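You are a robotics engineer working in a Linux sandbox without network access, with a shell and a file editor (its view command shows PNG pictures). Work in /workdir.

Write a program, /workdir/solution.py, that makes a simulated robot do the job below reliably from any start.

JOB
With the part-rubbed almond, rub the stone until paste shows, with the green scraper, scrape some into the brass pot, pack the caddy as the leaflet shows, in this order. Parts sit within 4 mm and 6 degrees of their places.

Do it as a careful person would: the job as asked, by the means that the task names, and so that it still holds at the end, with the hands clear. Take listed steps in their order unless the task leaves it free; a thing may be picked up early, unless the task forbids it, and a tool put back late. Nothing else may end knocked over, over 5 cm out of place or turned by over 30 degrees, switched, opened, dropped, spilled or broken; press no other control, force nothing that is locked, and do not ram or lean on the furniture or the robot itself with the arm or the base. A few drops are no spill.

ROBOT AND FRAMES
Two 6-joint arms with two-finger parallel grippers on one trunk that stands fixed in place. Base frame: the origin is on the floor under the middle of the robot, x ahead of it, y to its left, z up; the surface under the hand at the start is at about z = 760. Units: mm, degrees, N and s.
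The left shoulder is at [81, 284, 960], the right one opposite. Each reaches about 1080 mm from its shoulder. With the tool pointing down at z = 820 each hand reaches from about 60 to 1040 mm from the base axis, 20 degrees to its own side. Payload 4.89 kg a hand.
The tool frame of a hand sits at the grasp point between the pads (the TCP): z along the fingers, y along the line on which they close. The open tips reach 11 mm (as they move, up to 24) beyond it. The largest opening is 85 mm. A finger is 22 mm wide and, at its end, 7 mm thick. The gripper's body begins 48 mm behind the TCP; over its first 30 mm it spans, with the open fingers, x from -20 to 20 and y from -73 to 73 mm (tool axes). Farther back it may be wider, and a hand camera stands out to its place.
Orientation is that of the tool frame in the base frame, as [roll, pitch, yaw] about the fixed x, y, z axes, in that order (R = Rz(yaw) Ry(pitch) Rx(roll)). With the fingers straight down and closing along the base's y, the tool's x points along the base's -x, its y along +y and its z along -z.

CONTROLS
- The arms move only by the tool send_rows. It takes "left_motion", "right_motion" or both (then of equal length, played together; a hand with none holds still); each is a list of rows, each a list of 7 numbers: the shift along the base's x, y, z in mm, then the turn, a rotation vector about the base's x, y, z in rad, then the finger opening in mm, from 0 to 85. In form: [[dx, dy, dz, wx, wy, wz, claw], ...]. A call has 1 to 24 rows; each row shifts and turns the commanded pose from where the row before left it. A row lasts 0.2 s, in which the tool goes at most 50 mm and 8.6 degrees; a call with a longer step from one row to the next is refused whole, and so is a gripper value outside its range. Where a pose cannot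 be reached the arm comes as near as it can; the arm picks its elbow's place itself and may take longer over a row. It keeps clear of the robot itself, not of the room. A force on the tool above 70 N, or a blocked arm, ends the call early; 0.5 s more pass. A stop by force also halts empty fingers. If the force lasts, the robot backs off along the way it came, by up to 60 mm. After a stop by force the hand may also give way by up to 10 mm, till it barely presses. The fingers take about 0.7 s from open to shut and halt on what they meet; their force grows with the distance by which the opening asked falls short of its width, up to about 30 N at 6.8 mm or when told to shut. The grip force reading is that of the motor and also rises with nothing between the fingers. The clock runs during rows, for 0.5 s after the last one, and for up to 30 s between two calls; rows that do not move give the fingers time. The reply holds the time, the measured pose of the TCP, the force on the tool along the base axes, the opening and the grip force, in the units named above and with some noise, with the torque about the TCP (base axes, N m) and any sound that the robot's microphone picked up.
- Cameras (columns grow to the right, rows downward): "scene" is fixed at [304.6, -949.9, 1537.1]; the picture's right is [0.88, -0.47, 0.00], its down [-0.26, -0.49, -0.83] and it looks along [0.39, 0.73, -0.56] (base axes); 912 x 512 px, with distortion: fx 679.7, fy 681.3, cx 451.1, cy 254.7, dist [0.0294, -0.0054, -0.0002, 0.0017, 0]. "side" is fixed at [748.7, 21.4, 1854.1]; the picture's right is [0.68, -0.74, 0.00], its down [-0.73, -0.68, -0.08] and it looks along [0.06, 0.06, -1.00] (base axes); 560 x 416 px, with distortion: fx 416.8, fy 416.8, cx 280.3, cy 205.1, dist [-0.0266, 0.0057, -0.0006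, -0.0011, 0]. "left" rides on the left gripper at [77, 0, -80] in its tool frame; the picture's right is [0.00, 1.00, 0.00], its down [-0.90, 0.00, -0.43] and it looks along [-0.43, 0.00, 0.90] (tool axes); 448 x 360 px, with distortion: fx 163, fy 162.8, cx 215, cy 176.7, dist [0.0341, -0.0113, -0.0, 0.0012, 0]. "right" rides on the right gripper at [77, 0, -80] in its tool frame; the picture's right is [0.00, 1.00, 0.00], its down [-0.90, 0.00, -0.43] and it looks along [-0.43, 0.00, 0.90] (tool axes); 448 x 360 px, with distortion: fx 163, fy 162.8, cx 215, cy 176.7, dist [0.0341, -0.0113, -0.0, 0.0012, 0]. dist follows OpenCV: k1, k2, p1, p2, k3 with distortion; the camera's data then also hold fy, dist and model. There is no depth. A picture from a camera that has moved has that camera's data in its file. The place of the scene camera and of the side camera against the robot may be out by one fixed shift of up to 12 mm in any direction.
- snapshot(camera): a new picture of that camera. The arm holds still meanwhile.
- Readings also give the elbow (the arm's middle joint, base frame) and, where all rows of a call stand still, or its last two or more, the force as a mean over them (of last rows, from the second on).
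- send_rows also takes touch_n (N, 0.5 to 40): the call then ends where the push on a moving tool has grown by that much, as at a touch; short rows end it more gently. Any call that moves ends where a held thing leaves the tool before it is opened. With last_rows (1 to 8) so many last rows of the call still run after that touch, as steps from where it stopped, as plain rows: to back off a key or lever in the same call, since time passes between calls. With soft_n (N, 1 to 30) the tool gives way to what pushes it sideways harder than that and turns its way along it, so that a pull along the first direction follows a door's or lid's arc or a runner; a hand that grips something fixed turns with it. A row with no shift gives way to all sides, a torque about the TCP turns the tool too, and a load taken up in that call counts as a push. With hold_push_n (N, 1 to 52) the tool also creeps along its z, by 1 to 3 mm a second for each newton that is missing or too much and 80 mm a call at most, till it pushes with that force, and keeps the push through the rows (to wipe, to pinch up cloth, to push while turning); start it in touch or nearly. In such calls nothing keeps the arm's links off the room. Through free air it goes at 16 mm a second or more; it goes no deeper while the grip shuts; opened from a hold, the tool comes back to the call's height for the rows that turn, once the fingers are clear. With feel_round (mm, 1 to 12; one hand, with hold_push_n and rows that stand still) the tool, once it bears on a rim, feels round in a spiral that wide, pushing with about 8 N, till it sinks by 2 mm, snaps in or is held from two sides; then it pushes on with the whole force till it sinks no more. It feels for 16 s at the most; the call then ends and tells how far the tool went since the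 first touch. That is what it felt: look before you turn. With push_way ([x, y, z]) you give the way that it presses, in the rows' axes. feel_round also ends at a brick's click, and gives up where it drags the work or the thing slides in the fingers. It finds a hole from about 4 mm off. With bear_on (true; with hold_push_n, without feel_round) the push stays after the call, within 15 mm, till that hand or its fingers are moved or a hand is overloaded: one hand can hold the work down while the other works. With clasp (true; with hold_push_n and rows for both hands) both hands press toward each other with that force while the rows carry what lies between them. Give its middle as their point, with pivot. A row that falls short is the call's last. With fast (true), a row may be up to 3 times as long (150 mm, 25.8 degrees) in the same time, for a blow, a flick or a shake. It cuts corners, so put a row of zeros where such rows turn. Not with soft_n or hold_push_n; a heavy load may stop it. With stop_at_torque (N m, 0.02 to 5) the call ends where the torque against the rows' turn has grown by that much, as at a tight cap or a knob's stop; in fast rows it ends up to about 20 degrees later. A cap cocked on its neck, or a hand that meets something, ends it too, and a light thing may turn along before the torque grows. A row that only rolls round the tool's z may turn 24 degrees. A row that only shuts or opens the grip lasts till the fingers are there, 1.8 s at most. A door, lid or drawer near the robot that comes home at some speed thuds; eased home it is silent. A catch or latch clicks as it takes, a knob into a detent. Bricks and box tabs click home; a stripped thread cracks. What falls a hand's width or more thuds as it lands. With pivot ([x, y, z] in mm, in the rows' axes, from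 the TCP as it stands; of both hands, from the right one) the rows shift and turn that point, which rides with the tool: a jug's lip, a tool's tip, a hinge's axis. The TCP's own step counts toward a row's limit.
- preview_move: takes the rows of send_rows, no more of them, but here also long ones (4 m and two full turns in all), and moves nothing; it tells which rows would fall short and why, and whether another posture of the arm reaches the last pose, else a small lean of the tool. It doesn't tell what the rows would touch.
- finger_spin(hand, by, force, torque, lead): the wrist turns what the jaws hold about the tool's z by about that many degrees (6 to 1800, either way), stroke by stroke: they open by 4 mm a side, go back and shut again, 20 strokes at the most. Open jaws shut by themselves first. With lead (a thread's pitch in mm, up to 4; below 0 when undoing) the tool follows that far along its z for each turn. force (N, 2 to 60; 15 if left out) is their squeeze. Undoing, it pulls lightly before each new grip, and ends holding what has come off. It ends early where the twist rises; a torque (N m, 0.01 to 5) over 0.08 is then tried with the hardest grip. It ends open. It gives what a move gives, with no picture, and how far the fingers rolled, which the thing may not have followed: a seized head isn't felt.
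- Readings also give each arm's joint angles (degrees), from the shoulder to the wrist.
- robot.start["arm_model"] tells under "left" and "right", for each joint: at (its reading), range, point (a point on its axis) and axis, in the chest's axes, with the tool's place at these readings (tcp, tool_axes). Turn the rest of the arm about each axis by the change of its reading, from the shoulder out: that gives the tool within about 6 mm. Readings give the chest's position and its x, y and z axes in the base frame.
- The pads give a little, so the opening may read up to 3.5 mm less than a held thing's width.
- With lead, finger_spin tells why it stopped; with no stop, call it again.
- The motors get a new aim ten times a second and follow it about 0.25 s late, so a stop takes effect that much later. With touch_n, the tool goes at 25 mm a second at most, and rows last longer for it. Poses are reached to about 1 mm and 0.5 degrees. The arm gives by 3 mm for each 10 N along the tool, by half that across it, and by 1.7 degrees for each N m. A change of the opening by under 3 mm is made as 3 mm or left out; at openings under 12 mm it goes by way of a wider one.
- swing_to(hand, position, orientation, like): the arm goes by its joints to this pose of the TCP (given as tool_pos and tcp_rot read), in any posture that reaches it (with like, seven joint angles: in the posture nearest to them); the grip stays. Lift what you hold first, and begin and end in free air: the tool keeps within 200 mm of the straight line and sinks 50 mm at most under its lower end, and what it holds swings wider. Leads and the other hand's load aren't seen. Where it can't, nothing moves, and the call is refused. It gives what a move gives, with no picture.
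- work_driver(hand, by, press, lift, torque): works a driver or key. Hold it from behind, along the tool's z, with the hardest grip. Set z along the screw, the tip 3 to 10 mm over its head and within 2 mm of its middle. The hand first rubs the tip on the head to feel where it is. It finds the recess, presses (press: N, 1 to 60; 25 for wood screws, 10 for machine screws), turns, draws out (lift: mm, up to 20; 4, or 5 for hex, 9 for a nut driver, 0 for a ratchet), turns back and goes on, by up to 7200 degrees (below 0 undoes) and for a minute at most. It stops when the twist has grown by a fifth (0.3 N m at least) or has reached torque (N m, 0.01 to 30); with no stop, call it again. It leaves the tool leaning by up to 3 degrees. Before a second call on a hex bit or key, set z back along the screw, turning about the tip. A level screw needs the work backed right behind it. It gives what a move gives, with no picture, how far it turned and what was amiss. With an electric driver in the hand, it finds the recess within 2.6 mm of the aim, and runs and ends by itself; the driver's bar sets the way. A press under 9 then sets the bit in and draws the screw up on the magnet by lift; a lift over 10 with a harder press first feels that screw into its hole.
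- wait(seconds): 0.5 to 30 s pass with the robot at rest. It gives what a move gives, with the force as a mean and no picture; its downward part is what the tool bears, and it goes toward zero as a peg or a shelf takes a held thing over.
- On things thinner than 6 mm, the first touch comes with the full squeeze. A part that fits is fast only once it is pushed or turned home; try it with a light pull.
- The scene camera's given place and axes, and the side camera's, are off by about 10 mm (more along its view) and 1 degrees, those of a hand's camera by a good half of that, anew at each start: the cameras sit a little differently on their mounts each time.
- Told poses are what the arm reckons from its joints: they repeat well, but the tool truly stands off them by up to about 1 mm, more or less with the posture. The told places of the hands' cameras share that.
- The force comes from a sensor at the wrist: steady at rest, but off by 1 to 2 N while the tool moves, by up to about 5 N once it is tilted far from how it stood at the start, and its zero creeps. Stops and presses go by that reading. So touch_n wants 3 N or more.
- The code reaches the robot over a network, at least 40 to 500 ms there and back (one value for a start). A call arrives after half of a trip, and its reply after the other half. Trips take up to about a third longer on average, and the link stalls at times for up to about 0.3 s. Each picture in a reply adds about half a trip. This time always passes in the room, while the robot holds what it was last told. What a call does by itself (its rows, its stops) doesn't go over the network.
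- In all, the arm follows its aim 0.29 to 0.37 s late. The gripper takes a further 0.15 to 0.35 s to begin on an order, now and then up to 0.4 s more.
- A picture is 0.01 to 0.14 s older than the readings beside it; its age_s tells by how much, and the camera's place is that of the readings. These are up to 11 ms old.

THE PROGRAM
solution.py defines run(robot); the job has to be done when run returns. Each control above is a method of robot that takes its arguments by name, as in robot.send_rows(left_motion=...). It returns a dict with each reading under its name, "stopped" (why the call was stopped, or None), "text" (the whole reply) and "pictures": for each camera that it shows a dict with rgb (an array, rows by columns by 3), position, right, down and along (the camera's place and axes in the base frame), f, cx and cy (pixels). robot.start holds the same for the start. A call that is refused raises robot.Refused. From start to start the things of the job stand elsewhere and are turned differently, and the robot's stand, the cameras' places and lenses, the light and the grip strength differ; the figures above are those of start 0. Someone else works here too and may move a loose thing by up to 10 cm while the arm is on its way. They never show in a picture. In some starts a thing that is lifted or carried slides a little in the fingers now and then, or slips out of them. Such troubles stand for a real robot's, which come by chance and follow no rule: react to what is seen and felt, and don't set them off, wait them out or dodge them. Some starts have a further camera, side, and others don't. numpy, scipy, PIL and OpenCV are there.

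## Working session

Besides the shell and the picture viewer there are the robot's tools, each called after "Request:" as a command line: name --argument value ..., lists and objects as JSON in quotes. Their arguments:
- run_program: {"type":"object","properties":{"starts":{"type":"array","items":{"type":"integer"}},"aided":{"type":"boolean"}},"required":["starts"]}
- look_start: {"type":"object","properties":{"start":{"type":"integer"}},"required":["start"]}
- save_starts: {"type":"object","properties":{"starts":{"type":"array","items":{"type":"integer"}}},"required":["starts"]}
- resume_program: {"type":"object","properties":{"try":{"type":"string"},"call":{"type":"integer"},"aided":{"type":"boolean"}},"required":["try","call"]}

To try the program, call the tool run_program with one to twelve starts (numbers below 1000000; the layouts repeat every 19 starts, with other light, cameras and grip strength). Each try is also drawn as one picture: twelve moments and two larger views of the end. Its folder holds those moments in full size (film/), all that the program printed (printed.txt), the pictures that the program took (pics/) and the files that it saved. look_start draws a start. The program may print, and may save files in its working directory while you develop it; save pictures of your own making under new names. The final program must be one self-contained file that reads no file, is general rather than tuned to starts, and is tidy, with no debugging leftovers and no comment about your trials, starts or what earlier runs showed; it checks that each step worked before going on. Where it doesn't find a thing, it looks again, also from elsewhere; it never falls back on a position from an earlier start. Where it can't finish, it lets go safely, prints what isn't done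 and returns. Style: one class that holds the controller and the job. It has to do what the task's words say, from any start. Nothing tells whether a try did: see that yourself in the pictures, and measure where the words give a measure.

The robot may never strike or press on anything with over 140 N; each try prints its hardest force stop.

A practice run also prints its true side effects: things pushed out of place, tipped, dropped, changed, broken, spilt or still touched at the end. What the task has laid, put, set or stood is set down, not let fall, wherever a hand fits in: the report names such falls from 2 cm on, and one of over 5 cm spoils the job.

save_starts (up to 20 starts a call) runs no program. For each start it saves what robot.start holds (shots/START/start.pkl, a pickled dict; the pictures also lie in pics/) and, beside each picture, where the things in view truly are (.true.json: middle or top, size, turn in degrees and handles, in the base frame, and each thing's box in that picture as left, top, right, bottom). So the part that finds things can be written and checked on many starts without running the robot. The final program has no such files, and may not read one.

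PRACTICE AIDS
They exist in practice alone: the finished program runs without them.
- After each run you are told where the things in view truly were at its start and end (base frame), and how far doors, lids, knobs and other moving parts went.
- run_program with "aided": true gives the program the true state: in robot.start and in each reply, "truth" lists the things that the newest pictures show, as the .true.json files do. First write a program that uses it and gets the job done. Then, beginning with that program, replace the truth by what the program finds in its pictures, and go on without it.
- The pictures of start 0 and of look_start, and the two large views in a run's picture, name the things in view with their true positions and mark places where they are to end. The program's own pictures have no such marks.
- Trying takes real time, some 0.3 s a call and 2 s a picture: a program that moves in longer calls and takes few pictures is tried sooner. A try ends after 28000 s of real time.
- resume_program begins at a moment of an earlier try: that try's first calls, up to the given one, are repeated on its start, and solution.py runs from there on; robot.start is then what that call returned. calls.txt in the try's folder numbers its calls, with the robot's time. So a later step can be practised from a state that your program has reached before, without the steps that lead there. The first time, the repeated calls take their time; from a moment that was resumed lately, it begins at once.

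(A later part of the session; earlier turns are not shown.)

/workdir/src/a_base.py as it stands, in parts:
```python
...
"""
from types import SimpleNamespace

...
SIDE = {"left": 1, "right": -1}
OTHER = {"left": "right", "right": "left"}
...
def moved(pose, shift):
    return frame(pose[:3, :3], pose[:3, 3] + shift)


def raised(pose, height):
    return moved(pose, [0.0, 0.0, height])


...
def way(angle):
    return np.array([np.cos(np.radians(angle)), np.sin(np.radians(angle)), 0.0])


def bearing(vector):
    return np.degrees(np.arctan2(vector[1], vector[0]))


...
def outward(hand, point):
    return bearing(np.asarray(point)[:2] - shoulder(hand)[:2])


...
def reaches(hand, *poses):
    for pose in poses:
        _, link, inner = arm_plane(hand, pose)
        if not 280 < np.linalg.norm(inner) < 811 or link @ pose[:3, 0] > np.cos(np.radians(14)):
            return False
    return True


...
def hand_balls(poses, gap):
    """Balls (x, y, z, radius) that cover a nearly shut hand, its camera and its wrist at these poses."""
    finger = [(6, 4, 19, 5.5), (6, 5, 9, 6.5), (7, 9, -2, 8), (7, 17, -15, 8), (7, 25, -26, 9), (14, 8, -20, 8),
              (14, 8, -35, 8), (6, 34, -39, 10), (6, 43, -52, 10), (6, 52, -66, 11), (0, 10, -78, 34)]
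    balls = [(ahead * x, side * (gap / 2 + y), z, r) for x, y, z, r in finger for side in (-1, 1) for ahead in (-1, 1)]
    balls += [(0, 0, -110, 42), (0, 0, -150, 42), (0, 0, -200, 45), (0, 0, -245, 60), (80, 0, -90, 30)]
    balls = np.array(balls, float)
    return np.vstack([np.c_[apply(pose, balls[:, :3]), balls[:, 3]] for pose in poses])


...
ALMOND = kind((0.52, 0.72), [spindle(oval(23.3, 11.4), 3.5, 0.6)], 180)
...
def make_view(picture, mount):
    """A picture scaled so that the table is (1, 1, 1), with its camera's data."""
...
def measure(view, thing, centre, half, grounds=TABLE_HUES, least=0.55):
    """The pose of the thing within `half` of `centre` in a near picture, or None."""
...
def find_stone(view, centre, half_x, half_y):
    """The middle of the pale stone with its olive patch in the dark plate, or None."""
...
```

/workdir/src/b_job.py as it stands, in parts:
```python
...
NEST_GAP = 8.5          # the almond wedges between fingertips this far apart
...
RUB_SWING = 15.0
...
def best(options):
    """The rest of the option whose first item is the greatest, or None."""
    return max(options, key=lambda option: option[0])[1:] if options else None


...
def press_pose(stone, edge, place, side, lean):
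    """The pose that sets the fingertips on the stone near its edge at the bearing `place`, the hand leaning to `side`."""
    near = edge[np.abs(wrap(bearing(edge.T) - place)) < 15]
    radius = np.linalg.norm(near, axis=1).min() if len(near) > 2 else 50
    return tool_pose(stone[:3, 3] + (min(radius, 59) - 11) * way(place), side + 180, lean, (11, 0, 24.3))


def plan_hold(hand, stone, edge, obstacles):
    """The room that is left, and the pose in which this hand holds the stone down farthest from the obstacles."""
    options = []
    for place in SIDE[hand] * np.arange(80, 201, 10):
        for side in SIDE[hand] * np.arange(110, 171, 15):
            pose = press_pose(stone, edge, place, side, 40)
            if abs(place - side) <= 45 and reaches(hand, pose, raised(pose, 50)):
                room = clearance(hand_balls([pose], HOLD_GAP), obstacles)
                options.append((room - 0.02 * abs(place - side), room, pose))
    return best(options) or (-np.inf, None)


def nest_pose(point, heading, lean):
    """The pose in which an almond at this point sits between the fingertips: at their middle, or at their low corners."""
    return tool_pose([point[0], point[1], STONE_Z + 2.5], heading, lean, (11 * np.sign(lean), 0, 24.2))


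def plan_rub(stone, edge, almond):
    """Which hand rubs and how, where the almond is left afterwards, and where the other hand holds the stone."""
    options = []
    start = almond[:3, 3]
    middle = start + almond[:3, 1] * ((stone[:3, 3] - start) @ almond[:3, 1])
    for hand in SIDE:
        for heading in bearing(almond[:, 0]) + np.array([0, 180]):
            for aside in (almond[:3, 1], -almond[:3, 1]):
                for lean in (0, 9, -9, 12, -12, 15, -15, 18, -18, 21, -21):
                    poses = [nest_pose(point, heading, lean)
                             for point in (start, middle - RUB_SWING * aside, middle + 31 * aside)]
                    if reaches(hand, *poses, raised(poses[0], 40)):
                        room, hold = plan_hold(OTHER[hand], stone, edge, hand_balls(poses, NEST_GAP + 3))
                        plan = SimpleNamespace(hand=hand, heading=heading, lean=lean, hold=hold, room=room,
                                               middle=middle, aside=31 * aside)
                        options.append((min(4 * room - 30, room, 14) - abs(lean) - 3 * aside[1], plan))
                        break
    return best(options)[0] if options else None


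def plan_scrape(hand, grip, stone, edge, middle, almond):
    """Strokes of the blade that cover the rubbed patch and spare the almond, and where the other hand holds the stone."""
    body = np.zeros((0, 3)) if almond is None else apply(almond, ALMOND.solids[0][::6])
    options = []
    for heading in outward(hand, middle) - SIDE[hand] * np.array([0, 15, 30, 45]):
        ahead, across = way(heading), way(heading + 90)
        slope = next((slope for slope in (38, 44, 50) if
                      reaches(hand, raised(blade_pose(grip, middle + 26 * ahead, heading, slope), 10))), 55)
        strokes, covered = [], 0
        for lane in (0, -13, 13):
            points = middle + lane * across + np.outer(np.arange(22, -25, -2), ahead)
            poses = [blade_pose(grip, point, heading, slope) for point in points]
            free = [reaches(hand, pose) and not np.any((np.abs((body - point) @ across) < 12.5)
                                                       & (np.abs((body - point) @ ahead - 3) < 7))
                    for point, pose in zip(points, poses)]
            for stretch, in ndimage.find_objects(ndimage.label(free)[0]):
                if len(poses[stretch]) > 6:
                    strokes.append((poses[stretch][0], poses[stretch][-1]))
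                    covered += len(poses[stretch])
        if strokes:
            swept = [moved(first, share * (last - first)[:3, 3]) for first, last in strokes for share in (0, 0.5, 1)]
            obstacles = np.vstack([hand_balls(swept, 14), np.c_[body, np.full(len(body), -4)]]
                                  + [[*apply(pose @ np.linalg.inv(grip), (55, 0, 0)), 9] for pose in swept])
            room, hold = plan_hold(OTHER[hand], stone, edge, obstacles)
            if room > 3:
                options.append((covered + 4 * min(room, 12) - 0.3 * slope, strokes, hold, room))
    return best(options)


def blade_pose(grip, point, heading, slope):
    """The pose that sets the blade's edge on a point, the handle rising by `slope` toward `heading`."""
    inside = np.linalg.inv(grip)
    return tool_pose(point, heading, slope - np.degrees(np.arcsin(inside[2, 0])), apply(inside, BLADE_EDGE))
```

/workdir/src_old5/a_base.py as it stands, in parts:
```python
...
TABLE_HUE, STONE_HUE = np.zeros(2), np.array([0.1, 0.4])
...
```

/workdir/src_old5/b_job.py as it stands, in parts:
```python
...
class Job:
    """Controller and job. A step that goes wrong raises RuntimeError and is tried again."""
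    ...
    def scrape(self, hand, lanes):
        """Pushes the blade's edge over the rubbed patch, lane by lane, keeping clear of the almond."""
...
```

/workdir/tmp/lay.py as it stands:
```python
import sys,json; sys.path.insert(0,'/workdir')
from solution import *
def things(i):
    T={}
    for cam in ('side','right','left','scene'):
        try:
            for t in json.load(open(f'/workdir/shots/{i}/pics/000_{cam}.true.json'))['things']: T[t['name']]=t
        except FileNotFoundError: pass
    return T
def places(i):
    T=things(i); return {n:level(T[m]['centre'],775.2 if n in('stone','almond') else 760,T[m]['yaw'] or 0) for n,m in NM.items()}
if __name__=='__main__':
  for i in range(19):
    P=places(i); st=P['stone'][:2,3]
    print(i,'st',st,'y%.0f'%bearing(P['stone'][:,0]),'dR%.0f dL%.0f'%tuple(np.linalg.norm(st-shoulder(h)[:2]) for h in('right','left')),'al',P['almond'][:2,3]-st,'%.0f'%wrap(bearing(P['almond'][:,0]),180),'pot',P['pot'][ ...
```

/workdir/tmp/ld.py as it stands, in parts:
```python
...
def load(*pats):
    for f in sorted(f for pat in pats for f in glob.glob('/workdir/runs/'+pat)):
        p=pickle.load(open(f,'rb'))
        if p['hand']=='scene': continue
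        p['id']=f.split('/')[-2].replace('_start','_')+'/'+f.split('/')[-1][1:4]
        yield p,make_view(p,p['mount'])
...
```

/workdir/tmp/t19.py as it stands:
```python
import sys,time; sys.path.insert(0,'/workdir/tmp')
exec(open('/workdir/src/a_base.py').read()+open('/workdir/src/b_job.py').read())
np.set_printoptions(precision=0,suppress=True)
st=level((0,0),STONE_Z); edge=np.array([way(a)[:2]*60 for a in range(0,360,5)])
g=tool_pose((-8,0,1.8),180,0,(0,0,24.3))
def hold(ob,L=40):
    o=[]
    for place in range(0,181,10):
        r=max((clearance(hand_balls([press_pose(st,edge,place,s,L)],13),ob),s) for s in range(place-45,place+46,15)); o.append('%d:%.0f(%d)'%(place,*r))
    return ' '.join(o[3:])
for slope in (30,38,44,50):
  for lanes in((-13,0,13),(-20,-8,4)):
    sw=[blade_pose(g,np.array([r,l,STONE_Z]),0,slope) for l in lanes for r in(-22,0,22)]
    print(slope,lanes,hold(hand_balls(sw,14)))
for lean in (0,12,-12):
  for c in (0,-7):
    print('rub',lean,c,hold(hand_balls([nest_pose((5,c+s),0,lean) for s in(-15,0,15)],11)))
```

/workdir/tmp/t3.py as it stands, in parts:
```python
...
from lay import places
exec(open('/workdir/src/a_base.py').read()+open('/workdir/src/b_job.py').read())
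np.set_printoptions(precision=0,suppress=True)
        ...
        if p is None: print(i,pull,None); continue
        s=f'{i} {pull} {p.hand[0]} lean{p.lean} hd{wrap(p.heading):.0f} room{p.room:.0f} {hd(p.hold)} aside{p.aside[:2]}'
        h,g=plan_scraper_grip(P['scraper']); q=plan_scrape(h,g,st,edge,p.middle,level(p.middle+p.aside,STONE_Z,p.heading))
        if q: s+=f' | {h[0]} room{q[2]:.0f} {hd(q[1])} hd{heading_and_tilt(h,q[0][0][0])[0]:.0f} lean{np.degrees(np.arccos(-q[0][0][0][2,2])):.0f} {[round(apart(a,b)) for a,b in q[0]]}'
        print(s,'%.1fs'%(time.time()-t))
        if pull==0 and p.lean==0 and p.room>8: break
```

View /workdir/tmp/o.png

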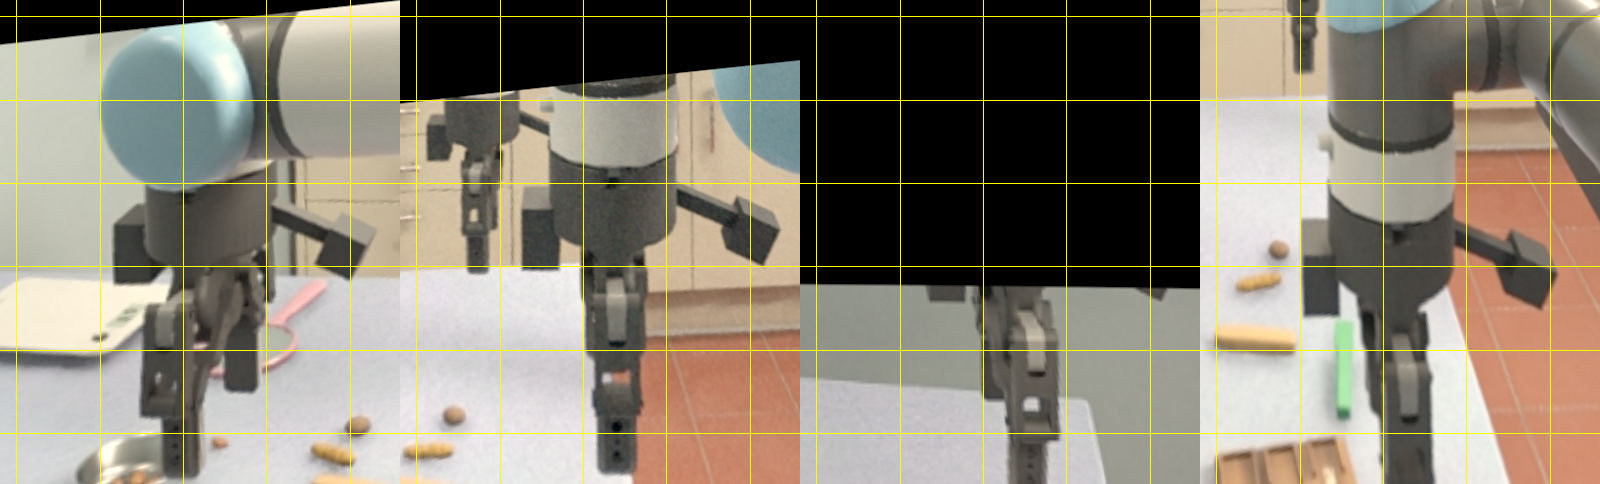

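```bash
cd /workdir && python3 - <<'E'
s=open('src/a_base.py').read()
old=s[s.index('    finger = [(6, 4, 19'):s.index('    balls = np.array(balls, float)')]
new='''    finger = [(6, 4, 19, 5.5), (6, 5, 9, 6.5), (6, 9, -2, 8), (6, 17, -15, 8), (6, 25, -26, 8), (13, 8, -20, 8),
              (13, 8, -35, 8), (2, 34, -39, 9), (2, 43, -52, 9), (5, 51, -66, 9), (2, 18, -68, 21)]
    balls = [(ahead * x, side * (gap / 2 + y), z, r) for x, y, z, r in finger for side in (-1, 1) for ahead in (-1, 1)]
    balls += [(-45, y, z, 15) for y in (-9, 9) for z in (-96, -110)]
    balls += [(0, 0, -120, 42), (0, 0, -155, 42), (0, 0, -195, 45), (0, 0, -245, 60), (84, 0, -102, 27)]
'''
open('src/a_base.py','w').write(s.replace(old,new))
exec(open('/workdir/src_old5/a_base.py').read()+open('/workdir/src_old5/b_job.py').read())
import pickle
N={}; exec(open('/workdir/src/a_base.py').read(),N)
np.set_printoptions(precision=1,suppress=True)
class Stop(Exception): pass
for f in ('v086_locate_stone','v112_locate_stone'):
    p=pickle.load(open(f'runs/041_start7/{f}.pkl','rb')); v=make_view(p,p['mount'])
    j=Job.__new__(Job); j.places=p['places']; j.held={'right':p['held'],'left':None}
    st=find_stone(v,j.places['stone'],200,200); j.places['stone']=st; j.places['almond']=measure(v,ALMOND,st,50,(STONE_HUE,))
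    j.locate_stone=lambda:0; j.travel=lambda *a:0; out={}
    def cross(h,q,o): out['hold']=raised(q,-12); raise Stop
    j.cross=cross
    def steady(h,W,g): out['W']=W; Job.steady(j,h,W,g)
    j.steady=steady
    try: j.scrape('right',(0,-13,13))
    except Stop: pass
    H=N['hand_balls']([out['hold']],14); print(out['hold'][:3,3])
    for w in out['W']:
        s=''
        for dz in (0,9,16.5,22):
            B=N['hand_balls']([raised(w,dz)],14); D=N['cdist'](H[:,:3],B[:,:3])-H[:,3:]-B[:,3]; a,b=np.unravel_index(D.argmin(),D.shape); s+=' %.0f(h%d w%d)'%(D.min(),a//4,b//4)
        print(w[:3,3],s)
E
sed -i 's/L=40/L=45/; s/range(0,181,10)/range(30,181,10)/' tmp/t19.py; python3 tmp/t19.py
```

```text
[ 895.4 -180.7  800.8]
[ 971.3 -210.1  837.5]  6(h11 w9) 2(h11 w9) 1(h11 w9) 1(h11 w9)
[ 928.5 -220.   837.5]  -6(h11 w9) -9(h11 w9) -7(h11 w9) -5(h11 w9)
[ 974.3 -222.7  837.5]  15(h11 w9) 12(h11 w9) 11(h11 w9) 12(h11 w9)
[ 931.4 -232.6  837.5]  6(h11 w9) 4(h11 w9) 5(h11 w9) 6(h11 w9)
[ 968.4 -197.4  837.5]  0(h11 w9) -5(h11 w9) -6(h11 w9) -5(h11 w9)
[ 925.5 -207.3  837.5]  -14(h11 w9) -21(h11 w9) -17(h11 w9) -13(h11 w9)
[ 883.6 -188.4  800.8]
[ 946.2 -223.1  837.5]  1(h11 w9) -3(h11 w9) -4(h11 w9) -3(h11 w9)
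[ 903.2 -232.6  837.5]  1(h11 w9) -2(h11 w9) -1(h11 w9) 1(h11 w9)
[ 949.  -235.8  837.5]  12(h11 w9) 9(h11 w9) 9(h11 w9) 9(h11 w9)
[ 906.1 -245.3  837.5]  11(h11 w9) 9(h11 w9) 10(h11 w9) 11(h11 w9)
[ 943.4 -210.4  837.5]  -7(h11 w9) -14(h11 w9) -17(h11 w9) -15(h11 w9)
[ 900.4 -219.9  837.5]  -6(h11 w9) -9(h11 w9) -8(h11 w8) -9(h11 w8)
30 (-13, 0, 13) 60:-6(90) 70:-1(85) 80:-1(80) 90:1(120) 100:4(130) 110:6(125) 120:8(120) 130:9(115) 140:10(110) 150:10(105) 160:5(115) 170:-9(125) 180:-18(225)
30 (-20, -8, 4) 60:2(90) 70:6(85) 80:7(95) 90:9(90) 100:10(130) 110:12(125) 120:13(120) 130:13(115) 140:12(125) 150:13(120) 160:13(115) 170:-2(125) 180:-14(135)
38 (-13, 0, 13) 60:-1(60) 70:-2(55) 80:-1(95) 90:1(90) 100:-2(85) 110:-2(125) 120:-2(120) 130:-3(115) 140:-3(110) 150:-3(105) 160:-4(115) 170:-16(125) 180:-27(135)
38 (-20, -8, 4) 60:6(45) 70:6(70) 80:7(95) 90:9(90) 100:7(85) 110:6(95) 120:5(120) 130:4(130) 140:4(125) 150:4(120) 160:4(115) 170:-12(125) 180:-22(135)
44 (-13, 0, 13) 60:7(60) 70:7(55) 80:3(50) 90:-0(90) 100:-1(85) 110:-2(80) 120:-6(105) 130:-7(130) 140:-6(125) 150:-7(120) 160:-8(115) 170:-28(125) 180:-36(210)
44 (-20, -8, 4) 60:14(60) 70:12(55) 80:10(50) 90:8(90) 100:7(85) 110:5(80) 120:2(90) 130:1(130) 140:-0(125) 150:-2(120) 160:-3(115) 170:-20(125) 180:-28(135)
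50 (-13, 0, 13) 60:11(75) 70:9(70) 80:8(50) 90:5(45) 100:0(55) 110:-2(95) 120:-3(90) 130:-9(85) 140:-10(125) 150:-10(120) 160:-12(115) 170:-27(125) 180:-37(135)
50 (-20, -8, 4) 60:16(60) 70:17(55) 80:16(50) 90:13(45) 100:8(85) 110:6(95) 120:4(90) 130:-2(85) 140:-6(125) 150:-8(120) 160:-10(115) 170:-21(125) 180:-33(135)
rub 0 0 60:3(45) 70:3(70) 80:1(80) 90:2(105) 100:5(115) 110:6(125) 120:8(135) 130:8(130) 140:8(110) 150:3(105) 160:-2(115) 170:-16(125) 180:-26(180)
rub 0 -7 60:8(60) 70:7(70) 80:7(80) 90:7(105) 100:9(115) 110:12(125) 120:13(135) 130:12(130) 140:13(125) 150:10(120) 160:4(115) 170:-9(125) 180:-22(135)
rub 12 0 60:-0(60) 70:0(85) 80:1(80) 90:5(105) 100:6(130) 110:8(125) 120:8(120) 130:10(130) 140:12(125) 150:8(120) 160:4(115) 170:-11(125) 180:-23(135)
rub 12 -7 60:6(75) 70:5(85) 80:8(80) 90:10(105) 100:10(130) 110:12(125) 120:13(120) 130:15(130) 140:17(125) 150:15(120) 160:10(115) 170:-5(125) 180:-19(135)
rub -12 0 60:6(45) 70:4(55) 80:4(80) 90:2(90) 100:4(100) 110:4(110) 120:5(135) 130:5(145) 140:4(140) 150:8(120) 160:3(115) 170:-4(125) 180:-3(180)
rub -12 -7 60:10(45) 70:8(55) 80:9(80) 90:7(105) 100:8(100) 110:10(110) 120:10(120) 130:10(145) 140:10(140) 150:8(135) 160:10(115) 170:1(125) 180:-4(180)
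```

```bash
cd /workdir && python3 - <<'E'
s=open('src/b_job.py').read()
s=s.replace('''    for place in SIDE[hand] * np.arange(80, 201, 10):
        for side in SIDE[hand] * np.arange(110, 171, 15):
            pose = press_pose(stone, edge, place, side, 40)
            if abs(place - side) <= 45 and''','''    for place in SIDE[hand] * np.arange(70, 191, 10):
        for side in SIDE[hand] * np.arange(90, 171, 10):
            pose = press_pose(stone, edge, place, side, 44)
            if abs(place - side) <= 30 and''')
old=s[s.index('    start = almond[:3, 3]\n'):s.index('    return best(options)[0] if options')]
new='''    start, across = almond[:3, 3], almond[:3, 1] * np.sign(almond[1, 1])
    central = start + across * ((stone[:3, 3] - start) @ across)
    for hand, flip, (patch, aside) in product(SIDE, (0, 180), ((-7, -36), (-7, 23), (0, -31), (0, 31))):
        plan = SimpleNamespace(hand=hand, heading=bearing(almond[:, 0]) + flip,
                               patch=central + patch * across, aside=central + aside * across)
        points = start, plan.aside, plan.patch - RUB_SWING * across, plan.patch + RUB_SWING * across
        for plan.lean in (0, 9, -9, 12, -12, 15, -15, 18, -18, 21, -21, 24, -24):
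            poses = [raised(nest_pose(point, plan.heading, plan.lean), height) for point in points for height in (0, 20)]
            if reaches(hand, *poses):
                plan.room, plan.hold = plan_hold(OTHER[hand], stone, edge, hand_balls(poses, NEST_GAP + 2))
                if plan.room > 0:
                    options.append((min(3 * plan.room - 12, plan.room, 10) - abs(plan.lean) - 0.5 * patch - 0.03 * aside
                                    + 0.5 * way(plan.heading)[0], plan))
                break
'''
s=s.replace(old,new)
s=s.replace('''            swept = [moved(first, share * (last - first)[:3, 3]) for first, last in strokes for share in (0, 0.5, 1)]
''','''            swept = [moved(first, share * (last - first)[:3, 3] + [0, 0, height])
                     for (first, last), share, height in product(strokes, (0, 0.5, 1), (0, 15))]
''')
s=s.replace('''    for heading in outward(hand, middle) - SIDE[hand] * np.array([0, 15, 30, 45]):
        ahead, across = way(heading), way(heading + 90)
        slope = next((slope for slope in (38, 44, 50) if
                      reaches(hand, raised(blade_pose(grip, middle + 26 * ahead, heading, slope), 10))), 55)
''','''    for swing, slope in product((0, 15, 30, 45), (32, 38, 44, 50)):
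        heading = outward(hand, middle) - SIDE[hand] * swing
        ahead, across = way(heading), way(heading + 90)
''')
s=s.replace('''            if room > 3:
                options.append((covered + 4 * min(room, 12) - 0.3 * slope, strokes, hold, room))''','''            if room > 0:
                options.append((covered + 4 * min(room, 7) - 0.3 * abs(slope - 38), strokes, hold, room))''')
open('src/b_job.py','w').write(s)
a=open('src/a_base.py').read().replace('from types import','from itertools import product\nfrom types import'); open('src/a_base.py','w').write(a)
E
sed -i 's/aside{p.aside\[:2\]}/patch{(p.patch-st[:3,3])[:2]} aside{(p.aside-st[:3,3])[:2]}/; s/p.middle,level(p.middle+p.aside/p.patch,level(p.aside/; s/p.room>8/p.room>4/' tmp/t3.py; python3 tmp/t3.py
```

```text
0 0 l lean15 hd-9 room9 pl-140 sd-130 patch[ 5. -1.] aside[10. 30.] | r room12 pl100 sd110 hd29 lean42 [20, 20, 20] 0.3s
0 180 l lean9 hd-9 room11 pl-140 sd-130 patch[ 4. -8.] aside[ 9. 22.] | r room17 pl90 sd100 hd30 lean42 [46, 46, 24] 0.5s
0 205 l lean9 hd-9 room11 pl-140 sd-130 patch[ 4. -8.] aside[ 9. 22.] | r room18 pl120 sd130 hd59 lean42 [36, 46, 34] 0.6s
1 0 l lean24 hd-23 room1 pl-140 sd-150 patch[ 5. -2.] aside[17. 27.] | r room12 pl120 sd110 hd40 lean50 [36, 46, 34] 0.5s
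1 180 l lean15 hd-23 room8 pl-170 sd-140 patch[ 5. -2.] aside[17. 27.] | r room8 pl100 sd100 hd41 lean38 [36, 46, 34] 0.7s
1 205 l lean18 hd-23 room5 pl-140 sd-150 patch[ 5. -2.] aside[17. 27.] | r room7 pl100 sd100 hd40 lean38 [36, 46, 34] 0.7s
2 0 r lean9 hd5 room18 pl140 sd130 patch[ 5. -7.] aside[  8. -35.] | r room7 pl130 sd120 hd72 lean38 [38, 36, 46] 0.9s
2 180 r lean0 hd5 room13 pl150 sd120 patch[ 5. -7.] aside[  8. -35.] | r room11 pl140 sd130 hd73 lean44 [38, 36, 46] 0.8s
2 205 r lean0 hd5 room13 pl150 sd120 patch[ 5. -7.] aside[  8. -35.] | r room11 pl140 sd130 hd72 lean44 [38, 36, 46] 0.8s
3 0 r lean-9 hd121 room13 pl120 sd120 patch[-3. -8.] aside[-28. -23.] | r room8 pl100 sd90 hd38 lean38 [40, 40, 40] 0.8s
3 180 r lean0 hd121 room22 pl120 sd120 patch[-3. -8.] aside[-28. -23.] | r room7 pl100 sd90 hd39 lean38 [40, 42, 40] 0.9s
3 205 r lean0 hd121 room22 pl120 sd120 patch[-3. -8.] aside[-28. -23.] | r room8 pl100 sd90 hd37 lean38 [40, 40, 40] 0.9s
4 0 r lean9 hd-14 room18 pl120 sd110 patch[ 4. -8.] aside[ -3. -36.] | r room7 pl130 sd130 hd72 lean38 [40, 40, 40] 0.9s
4 180 r lean0 hd-14 room13 pl130 sd100 patch[ 4. -8.] aside[ -3. -36.] | r room7 pl120 sd110 hd58 lean38 [38, 38, 44] 0.9s
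4 205 r lean0 hd-14 room13 pl130 sd100 patch[ 4. -8.] aside[ -3. -36.] | r room7 pl130 sd130 hd72 lean38 [40, 40, 40] 0.9s
5 0 r lean0 hd122 room22 pl120 sd120 patch[-3. -9.] aside[-27. -24.] | r room11 pl90 sd100 hd31 lean44 [40, 40, 40] 0.8s
6 0 r lean0 hd-28 room13 pl90 sd110 patch[ 2. -9.] aside[-12. -34.] | r room7 pl120 sd110 hd58 lean38 [40, 40, 40] 0.8s
7 0 r lean0 hd129 room21 pl130 sd130 patch[-2. -8.] aside[-25. -26.] | r room10 pl100 sd110 hd42 lean44 [40, 40, 40] 0.7s
8 0 l lean-18 hd143 room7 pl-170 sd-160 patch[ 4. -3.] aside[23. 22.] | r room7 pl80 sd90 hd26 lean38 [36, 46, 34] 0.9s
8 180 l lean9 hd-37 room9 pl-160 sd-160 patch[-0. -9.] aside[18. 15.] | r room9 pl120 sd120 hd57 lean38 [38, 38, 38] 0.9s
8 205 l lean12 hd-37 room10 pl-170 sd-160 patch[-0. -9.] aside[18. 15.] | r room9 pl110 sd120 hd56 lean38 [38, 38, 38] 0.9s
9 0 l lean24 hd-47 room2 pl-170 sd-170 patch[ 4. -4.] aside[26. 17.] | r room7 pl100 sd90 hd39 lean38 [38, 38, 38] 0.9s
9 180 r lean9 hd-47 room14 pl80 sd90 patch[-1. -9.] aside[-23. -29.] | r room7 pl100 sd90 hd40 lean38 [40, 40, 40] 1.0s
9 205 r lean9 hd-47 room14 pl80 sd90 patch[-1. -9.] aside[-23. -29.] | r room8 pl100 sd90 hd39 lean38 [40, 40, 40] 1.0s
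10 0 r lean0 hd-43 room13 pl80 sd90 patch[-0. -9.] aside[-20. -30.] | r room7 pl90 sd90 hd35 lean38 [40, 40, 42] 1.0s
11 0 l lean0 hd-173 room21 pl-170 sd-170 patch[ 6. -6.] aside[ 10. -35.] | r room7 pl130 sd130 hd76 lean38 [38, 38, 46] 1.0s
12 0 r lean0 hd-35 room13 pl90 sd100 patch[ 1. -9.] aside[-16. -33.] | r room7 pl80 sd90 hd30 lean38 [38, 36, 46] 0.9s
13 0 r lean0 hd-44 room13 pl80 sd90 patch[-1. -9.] aside[-21. -30.] | r room7 pl90 sd90 hd35 lean38 [40, 40, 42] 0.9s
14 0 l lean24 hd-64 room6 pl-70 sd-90 patch[-4. -8.] aside[-30. -21.] | r room9 pl110 sd100 hd39 lean44 [40, 42, 40] 0.7s
14 180 l lean15 hd-64 room4 pl-70 sd-90 patch[-4. -8.] aside[-30. -21.] | r room7 pl160 sd150 hd25 lean32 [40, 40, 40] 0.7s
14 205 l lean18 hd-64 room5 pl-70 sd-90 patch[-4. -8.] aside[-30. -21.] | r room9 pl110 sd100 hd39 lean44 [40, 42, 40] 0.7s
15 0 r lean0 hd-39 room14 pl80 sd100 patch[ 0. -9.] aside[-18. -32.] | r room8 pl100 sd90 hd40 lean38 [40, 40, 42] 1.0s
16 0 l lean24 hd-44 room1 pl-160 sd-170 patch[ 4. -4.] aside[26. 18.] | r room8 pl100 sd90 hd39 lean38 [38, 40, 38] 0.9s
16 180 r lean-18 hd136 room12 pl80 sd90 patch[-0. -9.] aside[-21. -30.] | r room8 pl100 sd90 hd40 lean38 [40, 40, 40] 0.9s
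16 205 r lean-15 hd136 room15 pl80 sd90 patch[-0. -9.] aside[-21. -30.] | r room9 pl100 sd90 hd39 lean38 [40, 40, 40] 0.9s
17 0 r lean0 hd-31 room14 pl110 sd90 patch[ 1. -9.] aside[-14. -34.] | r room8 pl170 sd170 hd47 lean22 [40, 40, 42] 0.9s
18 0 r lean0 hd-36 room13 pl90 sd100 patch[-0. -9.] aside[-17. -32.] | r room7 pl110 sd100 hd48 lean38 [40, 40, 40] 0.8s
```

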